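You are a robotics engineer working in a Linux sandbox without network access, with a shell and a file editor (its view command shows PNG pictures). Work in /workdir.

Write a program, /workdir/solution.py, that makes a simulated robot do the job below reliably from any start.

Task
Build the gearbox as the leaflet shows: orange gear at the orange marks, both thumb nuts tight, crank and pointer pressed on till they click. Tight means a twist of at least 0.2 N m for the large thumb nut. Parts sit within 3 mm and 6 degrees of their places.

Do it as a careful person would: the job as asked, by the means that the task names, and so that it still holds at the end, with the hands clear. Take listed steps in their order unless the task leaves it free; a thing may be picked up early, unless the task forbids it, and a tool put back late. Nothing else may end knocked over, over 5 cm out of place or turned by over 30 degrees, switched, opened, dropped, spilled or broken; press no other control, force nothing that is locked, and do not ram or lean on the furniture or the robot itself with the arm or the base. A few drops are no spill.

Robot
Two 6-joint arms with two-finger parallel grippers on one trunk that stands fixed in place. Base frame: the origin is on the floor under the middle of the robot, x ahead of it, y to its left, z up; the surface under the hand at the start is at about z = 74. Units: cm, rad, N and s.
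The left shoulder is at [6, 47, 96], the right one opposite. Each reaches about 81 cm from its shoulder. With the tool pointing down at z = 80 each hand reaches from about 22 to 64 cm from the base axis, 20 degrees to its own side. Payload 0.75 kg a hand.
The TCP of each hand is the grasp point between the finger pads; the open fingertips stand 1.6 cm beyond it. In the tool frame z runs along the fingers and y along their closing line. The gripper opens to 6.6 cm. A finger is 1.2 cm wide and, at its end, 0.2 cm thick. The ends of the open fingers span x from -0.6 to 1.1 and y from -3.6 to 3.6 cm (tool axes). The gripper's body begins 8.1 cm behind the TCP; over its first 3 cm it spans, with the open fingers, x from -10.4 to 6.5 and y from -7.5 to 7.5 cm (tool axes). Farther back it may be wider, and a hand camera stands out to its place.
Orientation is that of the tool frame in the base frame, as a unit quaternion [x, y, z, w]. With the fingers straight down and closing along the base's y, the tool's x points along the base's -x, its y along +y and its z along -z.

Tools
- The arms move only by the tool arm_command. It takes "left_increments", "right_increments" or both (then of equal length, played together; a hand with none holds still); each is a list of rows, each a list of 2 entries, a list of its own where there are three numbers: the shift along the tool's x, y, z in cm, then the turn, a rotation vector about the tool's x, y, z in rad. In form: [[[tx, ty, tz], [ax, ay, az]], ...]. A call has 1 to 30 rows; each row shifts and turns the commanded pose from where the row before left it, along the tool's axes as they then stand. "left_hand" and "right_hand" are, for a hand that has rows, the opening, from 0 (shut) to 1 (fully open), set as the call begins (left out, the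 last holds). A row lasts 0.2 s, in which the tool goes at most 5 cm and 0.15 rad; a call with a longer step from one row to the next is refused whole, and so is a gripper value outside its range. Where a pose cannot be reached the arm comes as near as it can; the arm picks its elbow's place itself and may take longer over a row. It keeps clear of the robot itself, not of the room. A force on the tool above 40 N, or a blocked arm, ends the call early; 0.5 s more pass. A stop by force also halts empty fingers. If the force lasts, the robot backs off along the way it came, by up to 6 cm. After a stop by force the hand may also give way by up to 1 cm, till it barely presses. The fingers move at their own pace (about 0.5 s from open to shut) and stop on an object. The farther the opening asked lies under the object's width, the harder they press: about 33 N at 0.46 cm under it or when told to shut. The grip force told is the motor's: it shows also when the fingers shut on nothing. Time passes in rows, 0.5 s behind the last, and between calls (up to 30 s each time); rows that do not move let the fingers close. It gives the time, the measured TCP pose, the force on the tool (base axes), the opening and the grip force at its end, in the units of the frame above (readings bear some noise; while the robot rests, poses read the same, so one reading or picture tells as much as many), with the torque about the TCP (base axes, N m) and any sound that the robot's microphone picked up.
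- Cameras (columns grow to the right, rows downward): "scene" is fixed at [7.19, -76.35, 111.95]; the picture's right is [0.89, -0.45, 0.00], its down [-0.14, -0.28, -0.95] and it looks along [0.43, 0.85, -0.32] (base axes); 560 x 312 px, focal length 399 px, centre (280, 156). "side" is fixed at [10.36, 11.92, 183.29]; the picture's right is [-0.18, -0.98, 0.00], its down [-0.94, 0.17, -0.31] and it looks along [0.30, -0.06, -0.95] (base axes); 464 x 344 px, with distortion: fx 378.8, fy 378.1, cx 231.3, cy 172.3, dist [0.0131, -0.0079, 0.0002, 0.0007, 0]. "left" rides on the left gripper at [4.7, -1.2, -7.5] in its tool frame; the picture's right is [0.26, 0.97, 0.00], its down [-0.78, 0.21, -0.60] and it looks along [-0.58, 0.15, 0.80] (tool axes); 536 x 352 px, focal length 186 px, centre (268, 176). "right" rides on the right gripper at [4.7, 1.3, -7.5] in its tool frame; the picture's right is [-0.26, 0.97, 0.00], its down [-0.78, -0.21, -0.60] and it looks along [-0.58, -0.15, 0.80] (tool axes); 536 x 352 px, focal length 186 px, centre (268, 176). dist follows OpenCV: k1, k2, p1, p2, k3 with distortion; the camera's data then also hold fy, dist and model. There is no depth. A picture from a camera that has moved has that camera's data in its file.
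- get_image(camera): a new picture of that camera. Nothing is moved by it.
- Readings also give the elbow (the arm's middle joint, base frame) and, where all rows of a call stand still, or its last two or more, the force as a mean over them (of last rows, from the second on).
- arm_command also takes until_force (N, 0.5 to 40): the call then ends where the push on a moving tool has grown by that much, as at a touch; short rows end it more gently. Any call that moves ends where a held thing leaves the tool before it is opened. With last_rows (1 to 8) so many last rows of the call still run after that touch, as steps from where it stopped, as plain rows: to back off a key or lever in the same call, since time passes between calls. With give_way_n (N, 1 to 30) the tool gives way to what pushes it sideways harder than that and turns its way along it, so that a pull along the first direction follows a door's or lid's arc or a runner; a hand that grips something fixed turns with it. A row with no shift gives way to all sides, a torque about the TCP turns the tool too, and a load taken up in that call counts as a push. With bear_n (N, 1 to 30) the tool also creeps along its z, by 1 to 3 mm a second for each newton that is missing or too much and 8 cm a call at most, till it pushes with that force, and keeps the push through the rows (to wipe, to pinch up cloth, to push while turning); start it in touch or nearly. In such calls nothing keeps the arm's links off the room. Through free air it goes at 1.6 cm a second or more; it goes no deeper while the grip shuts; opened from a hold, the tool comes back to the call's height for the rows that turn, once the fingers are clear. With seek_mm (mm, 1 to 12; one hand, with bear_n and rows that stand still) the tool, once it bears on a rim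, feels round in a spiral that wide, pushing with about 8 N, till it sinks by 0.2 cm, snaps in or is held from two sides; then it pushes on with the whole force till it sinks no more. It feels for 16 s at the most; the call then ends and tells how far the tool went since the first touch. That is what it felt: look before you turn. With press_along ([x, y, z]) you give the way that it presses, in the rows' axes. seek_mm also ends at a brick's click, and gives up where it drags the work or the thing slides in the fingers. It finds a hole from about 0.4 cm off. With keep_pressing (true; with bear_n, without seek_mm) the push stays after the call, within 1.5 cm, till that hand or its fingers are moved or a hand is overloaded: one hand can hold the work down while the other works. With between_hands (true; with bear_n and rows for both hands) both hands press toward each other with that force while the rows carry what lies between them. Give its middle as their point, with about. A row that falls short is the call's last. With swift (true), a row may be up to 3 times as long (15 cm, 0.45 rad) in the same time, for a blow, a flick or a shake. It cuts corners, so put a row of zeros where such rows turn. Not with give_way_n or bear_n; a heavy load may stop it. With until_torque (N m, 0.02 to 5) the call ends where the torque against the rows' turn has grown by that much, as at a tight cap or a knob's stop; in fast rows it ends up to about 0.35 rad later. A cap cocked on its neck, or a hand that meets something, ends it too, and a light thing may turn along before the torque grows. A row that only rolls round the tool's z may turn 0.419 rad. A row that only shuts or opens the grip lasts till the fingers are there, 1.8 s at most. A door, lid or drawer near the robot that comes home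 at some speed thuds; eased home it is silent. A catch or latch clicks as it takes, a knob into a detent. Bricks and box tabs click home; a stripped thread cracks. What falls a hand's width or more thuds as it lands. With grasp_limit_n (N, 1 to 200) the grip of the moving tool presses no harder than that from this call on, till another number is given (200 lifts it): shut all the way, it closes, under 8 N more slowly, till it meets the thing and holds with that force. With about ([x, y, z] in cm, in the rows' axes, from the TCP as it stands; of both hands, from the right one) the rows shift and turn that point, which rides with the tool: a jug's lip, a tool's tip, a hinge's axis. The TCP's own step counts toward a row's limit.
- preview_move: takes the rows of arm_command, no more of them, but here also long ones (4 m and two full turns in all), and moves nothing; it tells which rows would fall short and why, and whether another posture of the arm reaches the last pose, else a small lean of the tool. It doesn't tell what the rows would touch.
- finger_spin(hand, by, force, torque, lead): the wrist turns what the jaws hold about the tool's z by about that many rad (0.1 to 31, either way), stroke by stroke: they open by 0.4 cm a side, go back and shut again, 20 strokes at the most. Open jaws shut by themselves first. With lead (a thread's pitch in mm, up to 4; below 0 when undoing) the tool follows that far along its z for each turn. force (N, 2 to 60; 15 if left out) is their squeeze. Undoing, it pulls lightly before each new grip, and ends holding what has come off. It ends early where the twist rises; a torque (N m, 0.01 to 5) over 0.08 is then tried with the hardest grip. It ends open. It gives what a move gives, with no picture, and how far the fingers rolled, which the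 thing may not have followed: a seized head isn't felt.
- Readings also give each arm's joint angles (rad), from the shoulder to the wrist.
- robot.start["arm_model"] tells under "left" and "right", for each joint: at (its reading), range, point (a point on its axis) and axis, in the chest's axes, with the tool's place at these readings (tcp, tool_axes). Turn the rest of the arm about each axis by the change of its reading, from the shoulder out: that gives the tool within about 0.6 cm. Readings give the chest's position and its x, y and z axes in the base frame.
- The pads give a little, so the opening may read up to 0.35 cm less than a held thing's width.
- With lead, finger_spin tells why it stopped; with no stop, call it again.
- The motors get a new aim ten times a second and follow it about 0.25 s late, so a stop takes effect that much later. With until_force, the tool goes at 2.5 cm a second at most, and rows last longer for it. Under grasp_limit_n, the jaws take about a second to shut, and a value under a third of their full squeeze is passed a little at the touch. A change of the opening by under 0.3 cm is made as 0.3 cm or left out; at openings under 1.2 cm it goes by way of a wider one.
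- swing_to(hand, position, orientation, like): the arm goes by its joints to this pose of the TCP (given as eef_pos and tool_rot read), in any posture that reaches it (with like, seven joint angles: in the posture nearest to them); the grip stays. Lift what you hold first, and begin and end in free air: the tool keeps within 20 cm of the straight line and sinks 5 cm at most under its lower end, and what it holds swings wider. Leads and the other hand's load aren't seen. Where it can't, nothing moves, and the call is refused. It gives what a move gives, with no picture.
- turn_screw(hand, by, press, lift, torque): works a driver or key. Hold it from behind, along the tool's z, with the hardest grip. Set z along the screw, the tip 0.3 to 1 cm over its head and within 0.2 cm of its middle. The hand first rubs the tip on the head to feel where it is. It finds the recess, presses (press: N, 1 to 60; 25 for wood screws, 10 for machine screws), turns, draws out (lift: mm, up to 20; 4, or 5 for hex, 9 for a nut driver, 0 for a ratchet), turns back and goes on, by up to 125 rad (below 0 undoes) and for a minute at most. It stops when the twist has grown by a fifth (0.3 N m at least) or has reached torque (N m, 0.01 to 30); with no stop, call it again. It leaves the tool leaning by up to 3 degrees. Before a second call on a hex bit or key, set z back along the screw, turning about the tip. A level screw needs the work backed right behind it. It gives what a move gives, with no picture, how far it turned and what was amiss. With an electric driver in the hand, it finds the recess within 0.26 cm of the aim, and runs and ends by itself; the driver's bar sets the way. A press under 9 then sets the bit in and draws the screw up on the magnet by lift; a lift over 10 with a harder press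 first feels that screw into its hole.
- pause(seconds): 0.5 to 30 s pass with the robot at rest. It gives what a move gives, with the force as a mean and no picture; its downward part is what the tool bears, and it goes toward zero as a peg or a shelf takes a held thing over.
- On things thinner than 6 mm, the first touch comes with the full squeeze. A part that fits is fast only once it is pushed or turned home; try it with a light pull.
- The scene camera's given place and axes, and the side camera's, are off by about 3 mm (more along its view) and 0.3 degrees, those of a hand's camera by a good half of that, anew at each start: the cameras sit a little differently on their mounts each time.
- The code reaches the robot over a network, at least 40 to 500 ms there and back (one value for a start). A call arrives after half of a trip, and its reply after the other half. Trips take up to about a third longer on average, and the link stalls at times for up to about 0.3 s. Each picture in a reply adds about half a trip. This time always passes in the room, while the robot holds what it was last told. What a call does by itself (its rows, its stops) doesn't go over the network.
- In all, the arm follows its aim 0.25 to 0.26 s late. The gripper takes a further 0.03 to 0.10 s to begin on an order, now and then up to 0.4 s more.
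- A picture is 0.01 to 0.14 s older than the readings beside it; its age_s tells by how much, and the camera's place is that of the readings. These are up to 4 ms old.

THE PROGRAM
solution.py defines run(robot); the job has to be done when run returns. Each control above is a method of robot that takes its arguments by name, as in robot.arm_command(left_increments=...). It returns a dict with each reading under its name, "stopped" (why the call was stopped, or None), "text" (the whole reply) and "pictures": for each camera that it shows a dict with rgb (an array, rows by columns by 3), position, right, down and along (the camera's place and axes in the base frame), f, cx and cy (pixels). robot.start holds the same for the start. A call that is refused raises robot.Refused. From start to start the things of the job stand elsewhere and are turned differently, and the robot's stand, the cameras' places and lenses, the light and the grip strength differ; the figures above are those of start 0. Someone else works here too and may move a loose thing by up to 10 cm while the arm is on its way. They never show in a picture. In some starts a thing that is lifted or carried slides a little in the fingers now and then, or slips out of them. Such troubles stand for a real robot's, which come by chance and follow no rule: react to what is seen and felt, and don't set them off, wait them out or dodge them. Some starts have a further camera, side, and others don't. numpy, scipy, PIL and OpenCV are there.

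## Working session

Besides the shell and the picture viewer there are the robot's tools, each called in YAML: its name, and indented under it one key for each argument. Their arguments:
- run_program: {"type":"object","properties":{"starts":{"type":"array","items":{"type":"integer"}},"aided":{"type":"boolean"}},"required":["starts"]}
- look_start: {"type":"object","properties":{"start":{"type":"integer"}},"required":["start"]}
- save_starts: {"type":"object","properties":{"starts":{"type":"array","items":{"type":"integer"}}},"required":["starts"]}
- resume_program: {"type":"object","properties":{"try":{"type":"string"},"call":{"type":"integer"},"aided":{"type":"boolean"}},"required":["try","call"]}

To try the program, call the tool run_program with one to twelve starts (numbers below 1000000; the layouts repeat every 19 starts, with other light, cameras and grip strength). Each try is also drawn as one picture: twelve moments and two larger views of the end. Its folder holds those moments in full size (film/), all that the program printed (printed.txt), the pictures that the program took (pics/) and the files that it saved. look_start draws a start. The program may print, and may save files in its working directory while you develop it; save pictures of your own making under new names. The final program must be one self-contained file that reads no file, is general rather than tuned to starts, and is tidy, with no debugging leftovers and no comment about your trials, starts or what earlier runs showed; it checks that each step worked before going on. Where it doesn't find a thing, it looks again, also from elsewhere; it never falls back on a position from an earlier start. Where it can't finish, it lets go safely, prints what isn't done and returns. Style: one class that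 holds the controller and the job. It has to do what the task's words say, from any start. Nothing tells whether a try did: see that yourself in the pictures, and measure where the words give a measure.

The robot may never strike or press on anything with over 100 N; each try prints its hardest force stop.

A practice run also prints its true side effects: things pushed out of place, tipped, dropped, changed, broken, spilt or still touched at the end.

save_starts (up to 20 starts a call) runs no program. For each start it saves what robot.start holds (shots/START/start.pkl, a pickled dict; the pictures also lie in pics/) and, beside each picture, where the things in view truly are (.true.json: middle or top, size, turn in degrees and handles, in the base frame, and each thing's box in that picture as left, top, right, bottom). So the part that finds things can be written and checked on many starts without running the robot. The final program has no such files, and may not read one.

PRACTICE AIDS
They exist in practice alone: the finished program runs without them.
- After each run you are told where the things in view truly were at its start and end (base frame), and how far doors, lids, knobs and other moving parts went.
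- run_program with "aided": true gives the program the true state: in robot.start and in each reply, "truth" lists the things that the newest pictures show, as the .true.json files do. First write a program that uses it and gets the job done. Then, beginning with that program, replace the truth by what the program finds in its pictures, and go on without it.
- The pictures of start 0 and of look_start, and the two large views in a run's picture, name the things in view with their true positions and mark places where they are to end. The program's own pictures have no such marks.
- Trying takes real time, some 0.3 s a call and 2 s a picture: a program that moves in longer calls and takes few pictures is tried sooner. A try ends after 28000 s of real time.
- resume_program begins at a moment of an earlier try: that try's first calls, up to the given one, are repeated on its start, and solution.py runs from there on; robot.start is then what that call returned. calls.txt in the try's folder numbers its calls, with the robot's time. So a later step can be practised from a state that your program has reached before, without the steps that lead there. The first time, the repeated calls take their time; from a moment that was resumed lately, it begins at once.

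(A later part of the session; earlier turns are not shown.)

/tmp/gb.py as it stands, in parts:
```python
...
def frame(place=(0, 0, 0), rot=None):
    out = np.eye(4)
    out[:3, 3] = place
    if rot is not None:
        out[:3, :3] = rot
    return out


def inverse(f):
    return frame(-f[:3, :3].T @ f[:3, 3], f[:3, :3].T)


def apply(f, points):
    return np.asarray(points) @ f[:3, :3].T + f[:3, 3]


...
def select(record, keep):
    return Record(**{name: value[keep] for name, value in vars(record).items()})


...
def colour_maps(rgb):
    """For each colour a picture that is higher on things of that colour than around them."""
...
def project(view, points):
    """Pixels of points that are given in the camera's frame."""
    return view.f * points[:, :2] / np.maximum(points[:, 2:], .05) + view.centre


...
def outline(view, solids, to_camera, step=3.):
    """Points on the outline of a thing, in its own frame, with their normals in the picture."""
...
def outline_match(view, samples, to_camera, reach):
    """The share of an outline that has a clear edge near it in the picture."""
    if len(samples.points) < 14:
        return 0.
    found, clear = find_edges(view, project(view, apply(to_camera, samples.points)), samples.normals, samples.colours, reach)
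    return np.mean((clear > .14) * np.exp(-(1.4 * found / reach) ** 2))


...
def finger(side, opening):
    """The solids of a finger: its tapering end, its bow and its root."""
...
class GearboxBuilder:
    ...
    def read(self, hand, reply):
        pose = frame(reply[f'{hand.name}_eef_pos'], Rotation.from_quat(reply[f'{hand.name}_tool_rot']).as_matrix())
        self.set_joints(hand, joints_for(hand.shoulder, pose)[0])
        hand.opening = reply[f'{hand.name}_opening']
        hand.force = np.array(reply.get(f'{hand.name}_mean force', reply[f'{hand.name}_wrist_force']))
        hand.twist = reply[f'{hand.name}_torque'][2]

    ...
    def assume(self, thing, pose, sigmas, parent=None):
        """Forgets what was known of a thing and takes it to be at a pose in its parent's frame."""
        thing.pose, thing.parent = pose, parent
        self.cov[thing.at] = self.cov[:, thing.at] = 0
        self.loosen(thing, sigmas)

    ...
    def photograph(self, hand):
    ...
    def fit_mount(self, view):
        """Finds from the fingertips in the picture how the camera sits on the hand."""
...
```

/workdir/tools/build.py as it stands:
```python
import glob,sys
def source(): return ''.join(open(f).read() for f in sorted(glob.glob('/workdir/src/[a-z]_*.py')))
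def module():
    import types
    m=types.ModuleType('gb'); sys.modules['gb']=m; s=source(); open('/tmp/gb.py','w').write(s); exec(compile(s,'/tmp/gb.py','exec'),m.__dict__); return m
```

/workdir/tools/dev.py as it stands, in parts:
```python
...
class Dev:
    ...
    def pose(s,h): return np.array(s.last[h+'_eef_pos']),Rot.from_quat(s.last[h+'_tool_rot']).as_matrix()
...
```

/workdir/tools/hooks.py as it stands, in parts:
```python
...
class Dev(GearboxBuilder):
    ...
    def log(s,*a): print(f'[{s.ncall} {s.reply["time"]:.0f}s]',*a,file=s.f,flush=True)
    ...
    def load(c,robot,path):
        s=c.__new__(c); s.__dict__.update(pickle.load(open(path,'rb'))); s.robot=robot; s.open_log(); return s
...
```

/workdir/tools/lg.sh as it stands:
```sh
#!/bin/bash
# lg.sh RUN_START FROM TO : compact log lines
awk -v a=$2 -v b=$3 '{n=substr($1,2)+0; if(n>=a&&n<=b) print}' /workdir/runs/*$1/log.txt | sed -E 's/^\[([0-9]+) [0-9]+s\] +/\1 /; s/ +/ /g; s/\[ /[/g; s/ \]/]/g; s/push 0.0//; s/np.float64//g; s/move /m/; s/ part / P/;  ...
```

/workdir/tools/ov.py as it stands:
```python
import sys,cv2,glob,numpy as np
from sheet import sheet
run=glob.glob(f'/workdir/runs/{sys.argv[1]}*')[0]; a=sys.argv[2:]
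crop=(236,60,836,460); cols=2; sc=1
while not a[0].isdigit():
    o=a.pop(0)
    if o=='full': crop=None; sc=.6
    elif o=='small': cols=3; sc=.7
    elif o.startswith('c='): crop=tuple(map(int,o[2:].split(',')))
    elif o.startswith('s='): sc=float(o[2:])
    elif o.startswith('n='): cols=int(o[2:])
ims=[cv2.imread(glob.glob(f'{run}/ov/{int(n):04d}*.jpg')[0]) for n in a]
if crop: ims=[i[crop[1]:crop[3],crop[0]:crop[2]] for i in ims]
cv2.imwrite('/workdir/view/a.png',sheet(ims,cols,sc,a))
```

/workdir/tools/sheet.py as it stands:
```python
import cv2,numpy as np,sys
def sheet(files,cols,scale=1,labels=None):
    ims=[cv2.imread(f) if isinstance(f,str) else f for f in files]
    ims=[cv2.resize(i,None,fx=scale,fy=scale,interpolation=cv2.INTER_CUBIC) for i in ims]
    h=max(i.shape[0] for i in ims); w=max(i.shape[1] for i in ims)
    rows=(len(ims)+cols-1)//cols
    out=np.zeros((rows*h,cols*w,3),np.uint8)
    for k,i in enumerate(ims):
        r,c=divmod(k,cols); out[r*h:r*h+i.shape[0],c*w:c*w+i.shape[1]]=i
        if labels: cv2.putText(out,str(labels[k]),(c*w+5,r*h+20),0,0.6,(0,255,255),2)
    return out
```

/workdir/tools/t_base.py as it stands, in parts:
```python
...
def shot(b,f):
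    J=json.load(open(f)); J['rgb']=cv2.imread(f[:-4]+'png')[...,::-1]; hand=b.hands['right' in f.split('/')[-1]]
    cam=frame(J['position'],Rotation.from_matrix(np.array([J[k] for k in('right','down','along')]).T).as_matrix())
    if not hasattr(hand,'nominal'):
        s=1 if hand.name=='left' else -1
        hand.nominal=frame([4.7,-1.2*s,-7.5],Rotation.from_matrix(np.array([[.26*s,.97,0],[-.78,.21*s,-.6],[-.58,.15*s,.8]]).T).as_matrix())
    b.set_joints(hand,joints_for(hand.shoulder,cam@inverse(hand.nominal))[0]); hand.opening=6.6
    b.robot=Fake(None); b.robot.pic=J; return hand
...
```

resume_program:
  try: "037_start95"
  call: 119
  aided: true

```text
start 95: the program ran to its end; ended at 308 s after 31 calls; force stops 0; side effects: none; picture: runs/038_start95/film.png
truly, at the start (base frame, cm): gearbox base middle [43.4, 4.4, 79.0], turned -82.0 degrees; orange gear shaft middle [53.8, 17.0, 78.6], turned -172.0 degrees; blue gear shaft middle [28.2, 33.2, 77.8], turned 149.0 degrees; yellow gear shaft middle [67.5, 39.3, 77.8], turned -1.0 degrees; green gear shaft middle [47.7, 30.5, 77.4], turned -33.0 degrees; red-sealed bearing middle [45.3, -13.8, 75.3], turned -94.0 degrees; red-sealed bearing middle [44.9, -18.7, 75.3], turned -94.0 degrees; red-sealed bearing middle [44.6, -23.7, 75.3], turned -94.0 degrees; red-sealed bearing middle [44.3, -28.7, 75.3], turned -94.0 degrees; red-sealed bearing middle [39.1, -13.3, 75.3], turned -94.0 degrees; red-sealed bearing middle [38.8, -18.3, 75.3], turned -94.0 degrees; red-sealed bearing middle [38.4, -23.3, 75.3], turned -94.0 degrees; red-sealed bearing middle [38.1, -28.3, 75.3], turned -94.0 degrees; bearing bridge middle [50.9, -24.2, 75.8], turned -94.0 degrees; pillar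 sleeve middle [24.8, 46.7, 76.5], turned 6.0 degrees; pillar sleeve middle [48.1, 36.1, 76.9], turned 104.0 degrees
truly, at the end (base frame, cm): gearbox base middle [43.4, 4.4, 79.0], turned -82.0 degrees; orange gear shaft middle [53.8, 17.0, 78.6], turned -172.0 degrees; blue gear shaft middle [28.2, 33.2, 77.8], turned 149.0 degrees; yellow gear shaft middle [67.5, 39.3, 77.8], turned -1.0 degrees; green gear shaft middle [47.7, 30.5, 77.4], turned -33.0 degrees; red-sealed bearing middle [45.5, -12.3, 75.3], turned -95.0 degrees; red-sealed bearing middle [45.0, -17.3, 75.3], turned -95.0 degrees; red-sealed bearing middle [44.5, -22.2, 75.3], turned -95.0 degrees; red-sealed bearing middle [44.0, -27.2, 75.3], turned -95.0 degrees; red-sealed bearing middle [39.4, -11.4, 75.3], turned -98.0 degrees; red-sealed bearing middle [38.9, -16.6, 75.3], turned -95.0 degrees; red-sealed bearing middle [38.4, -21.6, 75.3], turned -95.0 degrees; red-sealed bearing middle [37.9, -26.6, 75.3], turned -95.0 degrees; bearing bridge middle [50.8, -23.0, 75.8], turned -95.0 degrees; pillar sleeve middle [24.8, 46.7, 76.5], turned 6.0 degrees; pillar sleeve middle [48.1, 36.1, 76.9], turned 104.0 degrees
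FAILED step 0 ^
  File "/tmp/gb.py", line 1632, in grasp
    self.shut_on(hand, part, width)
    ~~~~~~~~~~~~^^^^^^^^^^^^^^^^^^^
  File "solution.py", line 12, in shut_on
    raise Unfinished('x')
gb.Unfinished: x
```

```bash
cd /workdir; tools/lg.sh 038_start95 0 999 190; cd tools; python ov.py 038_start95 c=336,160,736,400 s=1 n=3 126 128 131 133 136 138 141 143 146 || ls ../runs/038_start95/ov
```

```text
119 left [4.78 -1.27 -7.53] [0.023 0.029 0.05 0.002 0.002 0.002]
119 right [4.8 1.1 -7.87] [0.029 0.034 0.06 0.002 0.002 0.003]
119 === STEP 0 bearing
119 TAKE bearing right cost 3.05 grip 29.0 final True at [39 -13.6 75.3] tilt 0
120 mr n=12 e[-1.3 0.5 0.3] F [1 1 2]  
121 look r 
122 mr n=8 e[0.5 0.3 1] F [-1 -0 1]  
123 look r 
124 mr n=4 e[0 -0.3 0.4] F [-2 -0 1]  
125 look r base:0.7
126 look r base:0.7
126 TRY 0 tip in P[-0.01 0.26 0.79] open before 3.71
127 shut 0.0 18.5
128 look r bear:0.6 bear:0.1 bear:0.2
128 shut bearing in base [16.88 -6.86 0.94] axis [-0.002 0.006] | est [39 -13.61 75.35] | true ([39.3, -12.8, 75.3], 0, [74.9, 75.7])
130 mr n=2 e[-0.4 0.5 -0.4] F [-1 0 2]  
131 look r base:0.4
131 TRY 1 tip in P[-0.02 0.08 0.54] open before 3.71
132 shut 0.0 19.6
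133 look r bear:0.1 bear:0.5 bear:0.1
133 shut bearing in base [16.9 -6.86 0.96] axis [-0.005 0.009] | est [39 -13.63 75.37] | true ([39.2, -12.3, 75.4], 7, [74.8, 76.0])
135 mr n=2 e[0.7 0.4 1] F [-0 -1 1]  
136 REFIT base [-0.28 -0.85 0] [0 0 2]
136 look r base:0.6 bear:0.2 bear:0.7 bear:0.2
136 TRY 2 tip in P[0.26 -0.38 0.4] open before 3.71
137 shut 0.0 19.0
138 look r bear:0.1 bear:0.1
138 shut bearing in base [15.92 -6.78 0.97] axis [-0.016 0.002] | est [39.01 -13.65 75.38] | true ([39.4, -12.0, 75.3], 0, [74.9, 75.7])
140 mr n=2 e[1 0.7 1.1] F [-0 -0 1]  
141 look r base:0.5 bear:0.1 bear:0.5 bear:0.1
141 TRY 3 tip in P[0.16 -0.56 0.08] open before 3.71
142 shut 0.0 18.7
143 look r bear:0.1 bear:0.1
143 shut bearing in base [15.91 -6.72 0.98] axis [-0.019 0.001] | est [39.02 -13.66 75.38] | true ([39.2, -11.7, 75.3], 1, [74.9, 75.7])
145 mr n=2 e[-0.6 -0 -0.5] F [-1 -1 1]  
146 look r base:0.5 bear:0.1 bear:0.6 bear:0.1
146 TRY 4 tip in P[0.33 -0.77 -0.18] open before 3.71
147 shut 0.0 18.9
148 look r bear:0.1 bear:0.1
148 shut bearing in base [15.87 -6.7 0.98] axis [-0.023 0.001] | est [39.02 -13.66 75.38] | true ([39.4, -11.4, 75.3], 0, [74.9, 75.7])
150 mr n=2 e[-0.5 0.3 -0.2] F [-0 -2 2]  
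150 Traceback (most recent call last):
 File "/workdir/tools/hooks.py", line 104, in run_steps
 n=s.ncall; s.log('=== STEP',k,step.parts[0].name); s.nut=None; s.fit(step)
 ~~~~~^^^^^^
 File "/tmp/gb.py", line 2106, in fit
 put, self.clicked = self.pick_up(step.parts, step.seat), False
 ~~~~~~~~~~~~^^^^^^^^^^^^^^^^^^^^^^^
 File "/tmp/gb.py", line 2059, in pick_up
 self.take(part, plan)
 ~~~~~~~~~^^^^^^^^^^^^
 File "/workdir/tools/hooks.py", line 70, in take
 super().take(part,plan); G=plan.grip.frame@part.pose; s.log(' in hand',G[:3,3].round(2),G[:2,2].round(2),'open',plan.hand.opening)
 ~~~~~~~~~~~~^^^^^^^^^^^
 File "/tmp/gb.py", line 1637, in take
 self.grasp(part, plan)
 ~~~~~~~~~~^^^^^^^^^^^^
 File "/tmp/gb.py", line 1632, in grasp
 self.shut_on(hand, part, width)
 ~~~~~~~~~~~~^^^^^^^^^^^^^^^^^^^
 File "solution.py", line 12, in shut_on
 raise Unfinished('x')
gb.Unfinished: x
```

View /workdir/view/a.png

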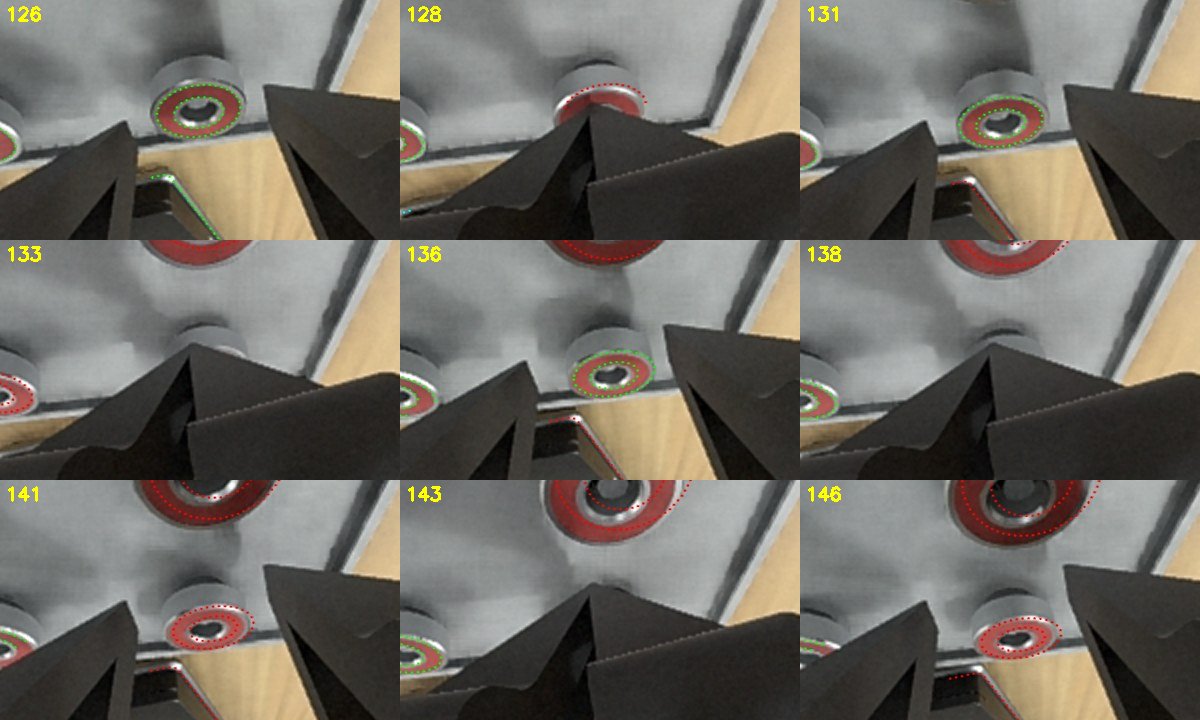

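```bash
cd /workdir/tools; cat off.py | head -60; ls ../runs/038_start95/pics | head; ls ../runs/037_start95/pics | head -8; cat > t_m.py <<'EOF'
from hooks import *
import glob
for r in sorted(glob.glob('/workdir/runs/037_start*'))+sorted(glob.glob('/workdir/runs/029_start*')):
    try: d=pickle.load(open(r+'/s0.pkl','rb'))
    except Exception as e: print(r,e); continue
    last=sorted(glob.glob(r+'/s*.pkl'),key=os.path.getmtime)[-1]
    e=pickle.load(open(last,'rb'))
    n=open(r+'/log.txt').read().count('missed')
    print(r[-12:],*[ (h.camera.pose[:3,3]-[4.7,-1.25*h.side,-7.5]).round(2) for h in d['hands']+e['hands']],n)
EOF
python t_m.py
```

```text
import sys,time,pickle,glob; sys.path.insert(0,'/workdir/tools')
import build; gb=build.module(); from gb import *
from sheet import sheet
import dev
np.set_printoptions(precision=3,suppress=True,linewidth=200)
def tpose(t,shape):
    z=t['foot_top_z'][0]; return frame([*t['centre'][:2],z],about_z(np.radians(t['yaw'])))
def groups(b): return {'gearbox base':[b.base],'red-sealed bearing':b.bearings,'pillar sleeve':b.sleeves,'bearing bridge':[b.bridge],'large thumb nut':b.nuts,'hand crank':[b.crank],'pointer cap':[b.pointer],**{g.name+' shaft':[g] for g in b.gears}}
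def from_truth(b,T,sig=(.3,.3,.05,.005,.005,.03)):
    for name,L in groups(b).items():
        for th,t in zip(L,[t for t in T if t['name']==name]):
            if t['tilt']<5: b.assume(th,tpose(t,th.shape),sig if th is not b.base else (.05,.05,.01,.001,.001,.006))
def overlay(b,view,things=None,scale=2,crop=None):
    im=cv2.resize((255*np.clip(view.rgb[...,::-1]/255,0,1)**.8).astype(np.uint8),None,fx=scale,fy=scale,interpolation=cv2.INTER_CUBIC)
    seen=b.in_view(view); tc=inverse(b.pose_of(view.hand.camera))
    for t in things or seen:
        s=b.visible_outline(view,t,seen)
        if not len(s.points): continue
        px=project(view,apply(tc@b.pose_of(t),s.points)); col=(255,255,0) if t.support is None else (0,255,0) if t.support>.6 else (0,0,255)
        if 'green' in t.name and col[0]==col[2]==0: col=(255,0,255)
        for p in px: cv2.circle(im,tuple(np.round((p+.5)*scale*8-4).astype(int)),5,col,-1,cv2.LINE_AA,3)
    return im if crop is None else im[crop[1]*scale:crop[3]*scale,crop[0]*scale:crop[2]*scale]
class Fake:
    def __init__(s,start): s.start=start
    def get_image(s,camera): return {'pictures':{camera:s.pic}}
148_right.json
148_right.png
151_right.json
151_right.png
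153_right.json
153_right.png
155_right.json
155_right.png
156_right.json
156_right.png
000_left.json
000_left.png
000_right.json
000_right.png
000_scene.json
000_scene.png
000_side.json
000_side.png
037_start102 [-0.08 -0.01  0.07] [ 0.14 -0.05  0.28] [-0.1  -0.03  0.1 ] [ 0.12 -0.07  0.25] 0
/037_start86 [-0.02 -0.09  0.16] [-0.01 -0.09  0.02] [-0.01 -0.12  0.18] [-0.03 -0.06  0.1 ] 0
/037_start87 [ 0.21 -0.02  0.11] [ 0.15  0.29 -0.35] [ 0.22 -0.03  0.11] [ 0.13  0.25 -0.31] 6
/037_start88 [-0.31  0.26  0.32] [ 0.08  0.05 -0.05] [-0.31  0.24  0.32] [0.04 0.09 0.02] 0
/037_start89 [ 0.11 -0.09 -0.03] [ 0.31  0.01 -0.23] [ 0.1  -0.1  -0.03] [ 0.32 -0.   -0.27] 0
/037_start90 [-0.04 -0.09  0.07] [ 0.2   0.03 -0.37] [-0.05 -0.1   0.07] [ 0.18  0.04 -0.32] 0
/037_start91 [ 0.14 -0.17 -0.11] [ 0.06 -0.11 -0.08] [ 0.14 -0.17 -0.11] [ 0.06 -0.12 -0.01] 0
/037_start92 [ 0.15  0.13 -0.13] [ 0.07 -0.   -0.19] [ 0.15  0.09 -0.12] [ 0.06  0.01 -0.18] 0
/037_start93 [-0.08 -0.11 -0.19] [ 0.23  0.16 -0.39] [-0.08 -0.14 -0.21] [ 0.21  0.17 -0.36] 0
/037_start94 [ 0.15 -0.07  0.06] [-0.12 -0.06  0.15] [ 0.17 -0.05  0.02] [-0.11 -0.07  0.18] 0
/037_start95 [ 0.08 -0.02 -0.03] [ 0.1  -0.15 -0.37] [ 0.08 -0.   -0.06] [ 0.06 -0.12 -0.18] 10
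/037_start96 [ 0.01 -0.08  0.11] [-0.04 -0.24 -0.19] [ 0.02 -0.11  0.05] [-0.04 -0.23 -0.12] 0
/029_start76 [ 0.16  0.09 -0.06] [ 0.35 -0.01 -0.15] [ 0.14  0.09 -0.04] [ 0.27  0.03 -0.05] 0
/029_start77 [ 0.24 -0.03 -0.07] [ 0.24  0.08 -0.44] [ 0.25 -0.04 -0.12] [ 0.22  0.08 -0.33] 1
/029_start78 [-0.03 -0.13  0.19] [ 0.29 -0.14 -0.05] [-0.02 -0.13  0.15] [ 0.28 -0.15 -0.01] 0
/029_start79 [ 0.23 -0.01 -0.24] [ 0.42  0.05 -0.5 ] [ 0.2   0.01 -0.23] [ 0.4   0.05 -0.51] 0
/029_start80 [ 0.08  0.15 -0.05] [ 0.29 -0.09 -0.16] [ 0.09  0.12 -0.05] [ 0.31 -0.06 -0.09] 2
/029_start81 [-0.12 -0.04 -0.19] [0.03 0.06 0.11] [-0.12 -0.04 -0.18] [0.04 0.06 0.13] 0
/029_start82 [ 0.15 -0.03 -0.07] [ 0.09  0.11 -0.32] [ 0.13 -0.06 -0.1 ] [ 0.08  0.12 -0.31] 0
/029_start83 [0.17 0.12 0.01] [-0.04 -0.14  0.14] [ 0.16  0.08 -0.  ] [-0.02 -0.17  0.05] 0
/029_start84 [-0.08 -0.11 -0.24] [ 0.2  -0.17 -0.12] [-0.07 -0.11 -0.23] [ 0.2  -0.2  -0.11] 4
/029_start85 [-0.16 -0.06  0.12] [-0.08  0.17 -0.12] [-0.16 -0.05  0.11] [-0.08  0.17 -0.11] 1
```

```bash
cd /workdir/tools; cat ../runs/037_start95/pics/$(ls ../runs/037_start95/pics | sed -n 9p); echo; ls ../runs/037_start95/pics | sed -n 9,30p | tr '\n' ' '; head -12 ../runs/037_start95/calls.txt; cat t_base.py | head -30; grep -n "def find_edges" -A32 ../src/a_geo.py; grep -n "def colour_maps" -A25 ../src/a_geo.py
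```

```text
{"position": [25.1, 43.6, 105.35], "right": [-0.1069, 0.9943, 0.0032], "down": [0.7968, 0.0837, 0.5984], "along": [0.5946, 0.0665, -0.8013], "f": 185.8, "cx": 268.0, "cy": 176.0, "age_s": 0.041}
004_left.json 004_left.png 007_right.json 007_right.png 010_right.json 010_right.png 012_right.json 012_right.png 015_right.json 015_right.png 017_right.json 017_right.png 020_right.json 020_right.png 024_left.json 024_left.png 027_left.json 027_left.png 029_left.json 029_left.png 032_left.json 032_left.png 1 1.5 s swing_to
2 6.1 s arm_command
3 6.2 s get_image
4 7.2 s swing_to
5 10.4 s arm_command
6 10.5 s get_image
7 15.7 s arm_command
8 15.8 s get_image
9 18.6 s arm_command
10 18.7 s get_image
11 20.9 s arm_command
12 21.1 s get_image
from hooks import *
import json
def load(run,snap):
    b=GearboxBuilder.__new__(GearboxBuilder); b.__dict__.update(pickle.load(open(f'/workdir/runs/{run}/{snap}.pkl','rb'))); return b
def shot(b,f):
    J=json.load(open(f)); J['rgb']=cv2.imread(f[:-4]+'png')[...,::-1]; hand=b.hands['right' in f.split('/')[-1]]
    cam=frame(J['position'],Rotation.from_matrix(np.array([J[k] for k in('right','down','along')]).T).as_matrix())
    if not hasattr(hand,'nominal'):
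        s=1 if hand.name=='left' else -1
        hand.nominal=frame([4.7,-1.2*s,-7.5],Rotation.from_matrix(np.array([[.26*s,.97,0],[-.78,.21*s,-.6],[-.58,.15*s,.8]]).T).as_matrix())
    b.set_joints(hand,joints_for(hand.shoulder,cam@inverse(hand.nominal))[0]); hand.opening=6.6
    b.robot=Fake(None); b.robot.pic=J; return hand
if __name__=='__main__':
    ims=[];names=[]
    for run,snap,lo in (('029_start84','s12',750),('029_start85','s11',700),('029_start78','s11',700),('029_start79','s17',1450)):
        F=[f for f in sorted(glob.glob(f'/workdir/runs/{run}/pics/*t.json'),key=lambda f:int(f.split('/')[-1].split('_')[0])) if int(f.split('/')[-1].split('_')[0])>lo and 'true' not in f]
        b=load(run,snap); good=[]
        for f in F:
            J=json.load(open(f)); d=b.base.pose[:3,3]-J['position']; n=np.linalg.norm(d)
            if 26<n<36 and d@J['along']/n>.8 and d@J['down']<0: good.append(f)
        for f in good[::max(1,len(good)//3)][:3]:
            b=load(run,snap); hand=shot(b,f); b.base.pose=b.base.pose@frame([3,4,0],about_z(.3)); b.may_have_moved(40); v=b.photograph(hand); t=time.time(); R=b.recognise([v],b.base.shape,1.)
            if R: b.sight(v,b.base,R[0].pose)
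            print(run,f[-15:],[round(r.value,2) for r in R],b.base.support,round(time.time()-t,1)); ims.append(overlay(b,v,[b.base],1)); names.append(f[-15:])
    cv2.imwrite('/workdir/view/a.png',sheet(ims,3,.85,names))
374:def find_edges(view, pixels, normals, colours, reach):
375-    """How far along its normal each point's edge lies, and how clear it is."""
376-    offsets = np.arange(-reach - 4, reach + 5.)
377-    lines = pixels[:, None] + offsets[None, :, None] * normals[:, None]
378-    level = np.zeros(lines.shape[:2], np.float32)
379-    for colour in set(colours):
380-        mine = colours == colour
381-        level[mine] = pick(view.maps[colour], lines[mine])
382-    score = (level[:, 2:-6] + level[:, 3:-5] - level[:, 5:-3] - level[:, 6:-2]) / 2
383-    free = pick(view.free, lines) > 200
384-    score = (np.minimum(score, .6) + .05 * score) * (free[:, 4:-4] & free[:, 2:-6] & free[:, 6:-2])
385-    best = np.argmax(score * np.exp(-.5 * (offsets[4:-4] / reach) ** 2), 1)
386-    clear, coarse = score[np.arange(len(pixels)), best], offsets[4:-4][best]
387-    fine = np.arange(-3, 3.1, .5)
388-    lines = pixels[:, None] + (coarse[:, None] + fine)[..., None] * normals[:, None]
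389-    along = normals[:, None, ::-1] * [.7, -.7]
390-    rgb = pick(view.rgb, lines + along) + pick(view.rgb, lines - along)
391-    change = rgb[:, 1:4].sum(1) - rgb[:, -4:-1].sum(1)
392-    change[colours == 'seal'] = REDNESS
393-    slope = np.maximum(np.einsum('nkc,nc->nk', rgb[:, :-2] - rgb[:, 2:], change), 0)
394-    slope = np.maximum(slope - .5 * slope.max(1, keepdims=True), 0) + 1e-9
395-    return coarse + slope @ fine[1:-1] / slope.sum(1), clear
396-
397-
398-def outline_match(view, samples, to_camera, reach):
399-    """The share of an outline that has a clear edge near it in the picture."""
400-    if len(samples.points) < 14:
401-        return 0.
402-    found, clear = find_edges(view, project(view, apply(to_camera, samples.points)), samples.normals, samples.colours, reach)
403-    return np.mean((clear > .14) * np.exp(-(1.4 * found / reach) ** 2))
239:def colour_maps(rgb):
240-    """For each colour a picture that is higher on things of that colour than around them."""
241-    r, g, b = cv2.split(cv2.log(cv2.GaussianBlur(rgb, (0, 0), .8) + 6))
242-    x, y = r - g, g - b
243-    lit = ramp(np.maximum(r, np.maximum(g, b)), 3.3, 3.7)
244-    return {
245-        'orange': lit * ramp(x, .17, .47) * ramp(y - .35 * x, .08, .25),
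246-        'yellow': lit * ramp(y, .5, .85) * ramp(x, .42, .3) * ramp(x, -.35, -.2),
247-        'green': lit * ramp(x, -.08, -.45) * ramp(y, -.15, .05),
248-        'blue': lit * ramp(y, -.15, -.6) * ramp(x, .25, .1),
249-        'red': lit * ramp(x, .35, .75) * ramp(y - .35 * x, .15, -.05) * ramp(y, -.3, -.18),
250-        'seal': lit * ramp(x - np.abs(y), .03, .3),
251-        'dark': -1.2 * r,
252-        'white': 2.5 * b,
253-    }
254-
255-
256-def colour_masks(view):
257-    """For each colour, and for wood and for pale grey, the pixels that have it, by one or more thresholds."""
258-    r, g, b = cv2.split(cv2.GaussianBlur(view.rgb, (0, 0), .8) + 6)
259-    x, y = np.log(r / g), np.log(g / b)
260-    grey, dull = ((np.hypot(x, y) < most) | (np.maximum(r, np.maximum(g, b)) < 45) for most in (.22, .45))
261-    masks = {colour: [view.maps[colour] > level for level in (.5, .22)] for colour in COLOURS[1:7]}
262-    masks['grey'], masks['dull'] = [grey], [dull]
263-    masks['dark'] = [grey & (g < 105), grey & (g < 130), dull & (g < 80), dull & (g < 110)]
264-    masks['white'] = [grey & (b > level) for level in (222, 200, 240)]
```

```bash
cd /workdir/tools; cat > t_m2.py <<'EOF'
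from t_base import *
def pics(run,name): return sorted([f for f in glob.glob(f'/workdir/runs/{run}/pics/*_{name}.json')],key=lambda f:int(f.split('/')[-1].split('_')[0]))
def fresh(run,name):
    b=load(run,'s0'); hand=b.hands[name=='right']; s=hand.side
    J=json.load(open(f'/workdir/runs/{run}/pics/000_{name}.json'))
    b.assume(hand.camera,frame([4.7,-1.25*s,-7.5],Rotation.from_matrix(np.array([[.2588*s,.9659,0],[-.776,.208*s,-.596],[-.576,.154*s,.803]]).T).as_matrix()),[.15,.15,.2,.004,.004,.004],hand)
    return b,hand
def draw(b,v,opening):
    hand=v.hand; im=cv2.resize(np.clip(v.rgb[...,::-1],0,255).astype(np.uint8),None,fx=4,fy=4,interpolation=cv2.INTER_CUBIC)
    im=(255*(im/255.)**.6).astype(np.uint8)
    v.free=np.full_like(v.free,255)
    S=outline(v,[finger(side,opening)[0] for side in(-1,1)],inverse(hand.camera.pose)); S=select(S,S.points[:,2]>-.8)
    for p in project(v,apply(inverse(hand.camera.pose),S.points)): cv2.circle(im,tuple(np.round((p+.5)*32-4).astype(int)),10,(0,255,0),-1,cv2.LINE_AA,3)
    return im[380:820,640:1640]
if __name__=='__main__':
    ims=[];N=[]
    for run,name in (('037_start95','right'),('037_start87','right'),('029_start79','right'),('037_start86','right')):
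        for k,f in enumerate(pics(run,name)[1:9]):
            b,hand=fresh(run,name); shot(b,f); v=b.photograph(hand); b.fit_mount(v)
            print(run,f[-14:],(hand.camera.pose[:3,3]-[4.7,-1.25*hand.side,-7.5]).round(2))
            if k in(0,3): ims.append(draw(b,v,6.6)); N.append(run+f[-14:])
    cv2.imwrite('/workdir/view/a.png',sheet(ims,2,.65,N))
EOF
python t_m2.py
```

```text
037_start95 007_right.json [ 0.   -0.08 -0.28]
037_start95 010_right.json [-0.08 -0.04 -0.06]
037_start95 012_right.json [-0.08 -0.03 -0.07]
037_start95 015_right.json [-0.09 -0.04 -0.06]
037_start95 017_right.json [-0.08 -0.03 -0.08]
037_start95 020_right.json [-0.09 -0.03 -0.05]
037_start95 061_right.json [-0.09 -0.04 -0.05]
037_start95 063_right.json [-0.09 -0.03 -0.08]
037_start87 008_right.json [ 0.09  0.22 -0.15]
037_start87 011_right.json [ 0.08  0.23 -0.15]
037_start87 013_right.json [ 0.09  0.24 -0.15]
037_start87 016_right.json [ 0.09  0.23 -0.14]
037_start87 019_right.json [ 0.08  0.23 -0.13]
037_start87 021_right.json [ 0.08  0.23 -0.13]
037_start87 024_right.json [ 0.08  0.23 -0.13]
037_start87 026_right.json [ 0.08  0.23 -0.13]
029_start79 008_right.json [ 0.23  0.14 -0.04]
029_start79 011_right.json [ 0.36  0.08 -0.43]
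029_start79 013_right.json [ 0.37  0.08 -0.35]
029_start79 016_right.json [ 0.16 -0.18  0.13]
029_start79 019_right.json [ 0.36  0.08 -0.38]
029_start79 021_right.json [ 0.37  0.08 -0.37]
029_start79 063_right.json [ 0.15 -0.18  0.11]
029_start79 065_right.json [ 0.13 -0.16  0.11]
037_start86 008_right.json [-0.02 -0.08 -0.03]
037_start86 011_right.json [-0.12 -0.02  0.22]
037_start86 013_right.json [-0.12 -0.02  0.22]
037_start86 016_right.json [-0.11 -0.02  0.2 ]
037_start86 018_right.json [-0.12 -0.03  0.22]
037_start86 021_right.json [-0.13 -0.02  0.22]
037_start86 062_right.json [-0.12 -0.02  0.21]
037_start86 064_right.json [-0.13 -0.02  0.21]
```

View /workdir/view/a.png

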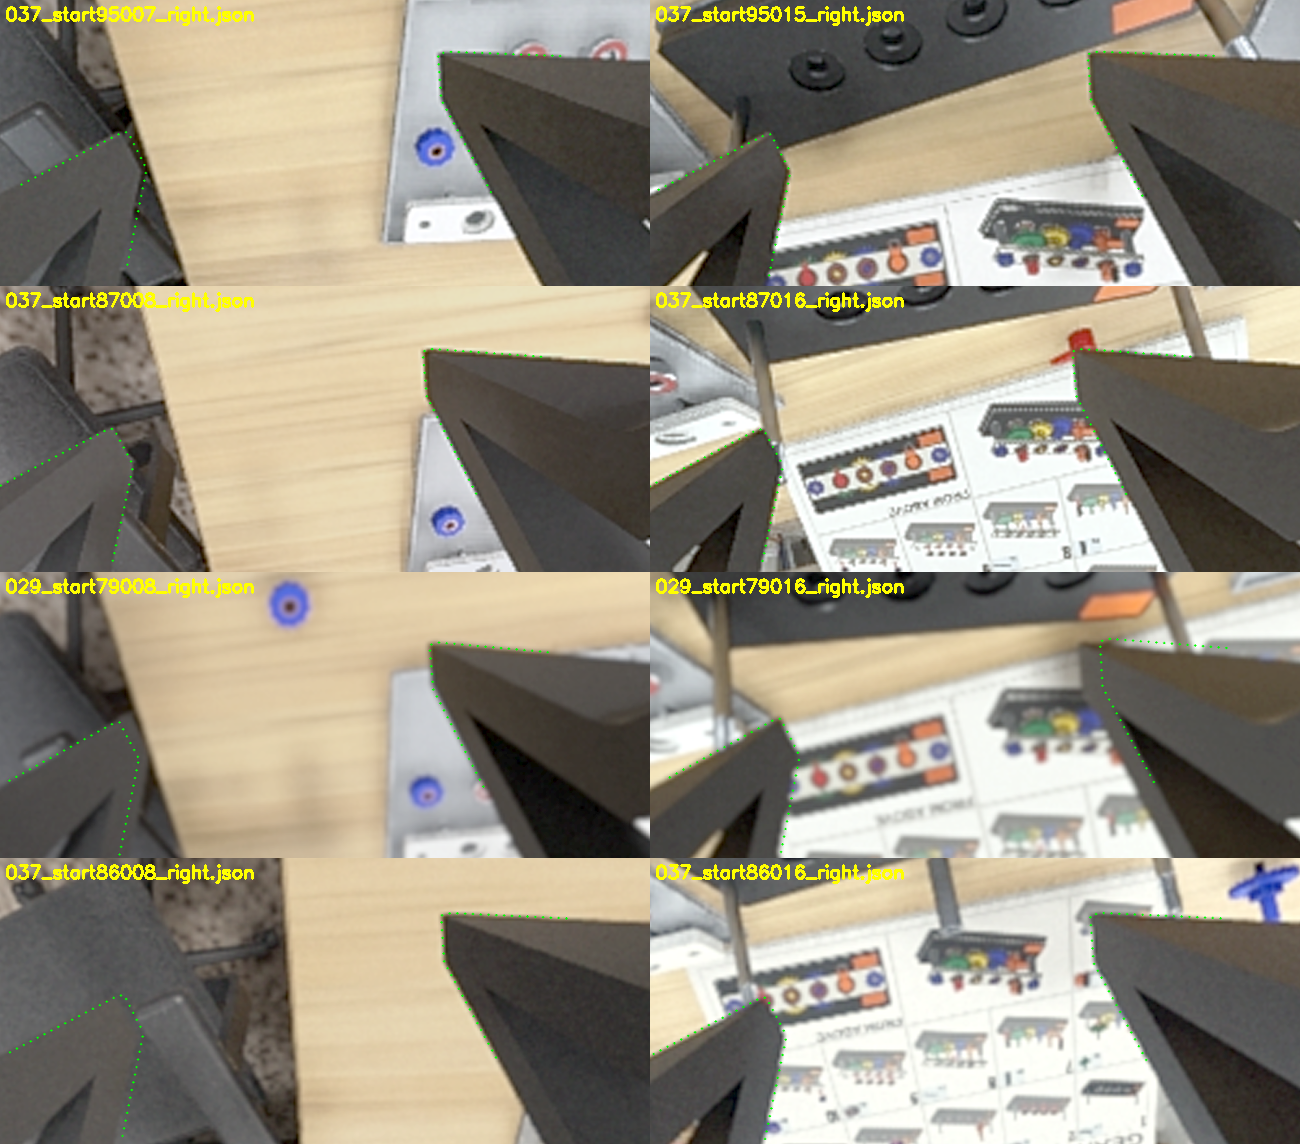

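```bash
cd /workdir/tools; cat > t_m3.py <<'EOF'
from t_m2 import *
def fit(run,name,F):
    b,hand=fresh(run,name); V=[]
    for f in F: shot(b,f); V.append(b.photograph(hand))
    v=V[-1]; v.rgb=np.max([u.rgb for u in V],0); v.maps=colour_maps(v.rgb); b.fit_mount(v)
    v.free=np.full_like(v.free,255)
    S=outline(v,[finger(side,6.6)[0] for side in(-1,1)],inverse(hand.camera.pose)); S=select(S,S.points[:,2]>-.8)
    return (hand.camera.pose[:3,3]-[4.7,-1.25*hand.side,-7.5]).round(2),round(outline_match(v,S,inverse(hand.camera.pose),3),2),b,v
ims=[];N=[]
for run in sorted(os.path.basename(r) for r in glob.glob('/workdir/runs/037_*')+glob.glob('/workdir/runs/029_*')):
    for name in('left','right'):
        P=pics(run,name); A=fit(run,name,P[:2]); B=fit(run,name,P[2:7]); old=load(run,'s0').hands[name=='right']
        print(run[-3:],name[0],A[0],A[1],B[0],B[1],'old',(old.camera.pose[:3,3]-[4.7,-1.25*old.side,-7.5]).round(2),'!!'*bool(np.abs(A[0]-B[0]).max()>.06))
        if min(A[1],B[1])<.8: ims+=[draw(*A[2:],6.6),draw(*B[2:],6.6)]; N+=[run+name]*2
if ims: cv2.imwrite('/workdir/view/a.png',sheet(ims[:10],2,.55,N))
EOF
python t_m3.py
```

```text
t76 l [ 0.13  0.04 -0.06] 0.99 [ 0.13  0.05 -0.06] 0.92 old [ 0.16  0.09 -0.06] 
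t76 r [0.21 0.02 0.04] 0.96 [0.22 0.03 0.04] 0.99 old [ 0.35 -0.01 -0.15] 
t77 l [ 0.22 -0.03 -0.05] 1.0 [ 0.22 -0.03 -0.04] 0.94 old [ 0.24 -0.03 -0.07] 
t77 r [ 0.12  0.11 -0.2 ] 1.0 [ 0.11  0.11 -0.19] 1.0 old [ 0.24  0.08 -0.44] 
t78 l [-0.04 -0.11  0.19] 1.0 [-0.04 -0.12  0.2 ] 0.99 old [-0.03 -0.13  0.19] 
t78 r [ 0.26 -0.14 -0.02] 1.0 [ 0.26 -0.13 -0.01] 0.99 old [ 0.29 -0.14 -0.05] 
t79 l [ 0.23 -0.01 -0.22] 0.99 [ 0.23 -0.   -0.22] 0.99 old [ 0.23 -0.01 -0.24] 
t79 r [ 0.37  0.08 -0.39] 0.98 [ 0.36  0.08 -0.36] 0.98 old [ 0.42  0.05 -0.5 ] 
t80 l [ 0.08  0.13 -0.06] 0.99 [ 0.09  0.13 -0.05] 0.99 old [ 0.08  0.15 -0.05] 
t80 r [0.15 0.02 0.08] 1.0 [0.14 0.02 0.08] 0.99 old [ 0.29 -0.09 -0.16] 
t81 l [-0.12 -0.05 -0.17] 0.99 [-0.12 -0.05 -0.17] 1.0 old [-0.12 -0.04 -0.19] 
t81 r [0.02 0.04 0.13] 1.0 [0.02 0.04 0.13] 1.0 old [0.03 0.06 0.11] 
t82 l [ 0.11 -0.02 -0.06] 1.0 [ 0.11 -0.02 -0.06] 1.0 old [ 0.15 -0.03 -0.07] 
t82 r [ 0.03  0.11 -0.26] 1.0 [ 0.03  0.11 -0.25] 0.99 old [ 0.09  0.11 -0.32] 
t83 l [0.13 0.08 0.02] 1.0 [0.13 0.08 0.03] 1.0 old [0.17 0.12 0.01] 
t83 r [-0.05 -0.13  0.12] 0.99 [-0.06 -0.13  0.14] 0.99 old [-0.04 -0.14  0.14] 
t84 l [-0.08 -0.09 -0.21] 1.0 [-0.09 -0.09 -0.21] 0.93 old [-0.08 -0.11 -0.24] 
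t84 r [ 0.17 -0.16 -0.12] 0.95 [ 0.17 -0.16 -0.12] 1.0 old [ 0.2  -0.17 -0.12] 
t85 l [-0.16 -0.05  0.1 ] 0.97 [-0.16 -0.05  0.11] 0.99 old [-0.16 -0.06  0.12] 
t85 r [-0.1   0.14 -0.11] 0.99 [-0.1   0.14 -0.1 ] 0.99 old [-0.08  0.17 -0.12] 
102 l [-0.08 -0.03  0.06] 0.99 [-0.08 -0.03  0.07] 1.0 old [-0.08 -0.01  0.07] 
102 r [ 0.14 -0.04  0.25] 0.99 [ 0.14 -0.04  0.26] 0.98 old [ 0.14 -0.05  0.28] 
t86 l [-0.03 -0.09  0.12] 1.0 [-0.03 -0.09  0.13] 1.0 old [-0.02 -0.09  0.16] 
t86 r [-0.12 -0.02  0.22] 0.99 [-0.12 -0.02  0.23] 0.99 old [-0.01 -0.09  0.02] 
t87 l [ 0.17 -0.04  0.11] 0.93 [ 0.17 -0.04  0.12] 1.0 old [ 0.21 -0.02  0.11] 
t87 r [ 0.08  0.23 -0.13] 1.0 [ 0.08  0.23 -0.13] 1.0 old [ 0.15  0.29 -0.35] 
t88 l [-0.33  0.28  0.29] 0.99 [-0.33  0.28  0.29] 0.99 old [-0.31  0.26  0.32] 
t88 r [0.03 0.09 0.04] 1.0 [0.03 0.09 0.05] 0.99 old [ 0.08  0.05 -0.05] 
t89 l [ 0.1  -0.11 -0.05] 1.0 [ 0.1  -0.11 -0.04] 0.98 old [ 0.11 -0.09 -0.03] 
t89 r [ 0.27 -0.01 -0.16] 0.99 [ 0.28 -0.01 -0.16] 0.99 old [ 0.31  0.01 -0.23] 
t90 l [-0.04 -0.07  0.04] 1.0 [-0.04 -0.07  0.05] 1.0 old [-0.04 -0.09  0.07] 
t90 r [ 0.12  0.07 -0.25] 0.99 [ 0.12  0.07 -0.24] 0.99 old [ 0.2   0.03 -0.37] 
t91 l [ 0.13 -0.18 -0.1 ] 1.0 [ 0.13 -0.18 -0.1 ] 1.0 old [ 0.14 -0.17 -0.11] 
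t91 r [ 0.02 -0.07 -0.01] 0.94 [ 0.02 -0.07 -0.01] 1.0 old [ 0.06 -0.11 -0.08] 
t92 l [ 0.14  0.12 -0.1 ] 0.99 [ 0.14  0.12 -0.1 ] 0.99 old [ 0.15  0.13 -0.13] 
t92 r [ 0.01  0.02 -0.11] 0.99 [ 0.01  0.02 -0.1 ] 0.99 old [ 0.07 -0.   -0.19] 
t93 l [-0.08 -0.13 -0.18] 1.0 [-0.08 -0.13 -0.18] 1.0 old [-0.08 -0.11 -0.19] 
t93 r [ 0.18  0.15 -0.34] 0.99 [ 0.18  0.15 -0.32] 0.99 old [ 0.23  0.16 -0.39] 
t94 l [ 0.13 -0.1   0.05] 1.0 [ 0.13 -0.11  0.05] 1.0 old [ 0.15 -0.07  0.06] 
t94 r [-0.16 -0.05  0.19] 1.0 [-0.16 -0.05  0.19] 0.99 old [-0.12 -0.06  0.15] 
t95 l [ 0.07 -0.05 -0.03] 1.0 [ 0.07 -0.04 -0.02] 0.98 old [ 0.08 -0.02 -0.03] 
t95 r [-0.09 -0.04 -0.06] 0.97 [-0.09 -0.03 -0.05] 1.0 old [ 0.1  -0.15 -0.37] 
t96 l [-0.   -0.09  0.11] 0.99 [-0.01 -0.09  0.11] 0.99 old [ 0.01 -0.08  0.11] 
t96 r [-0.1  -0.23 -0.06] 0.99 [-0.1  -0.23 -0.06] 0.99 old [-0.04 -0.24 -0.19] 
```

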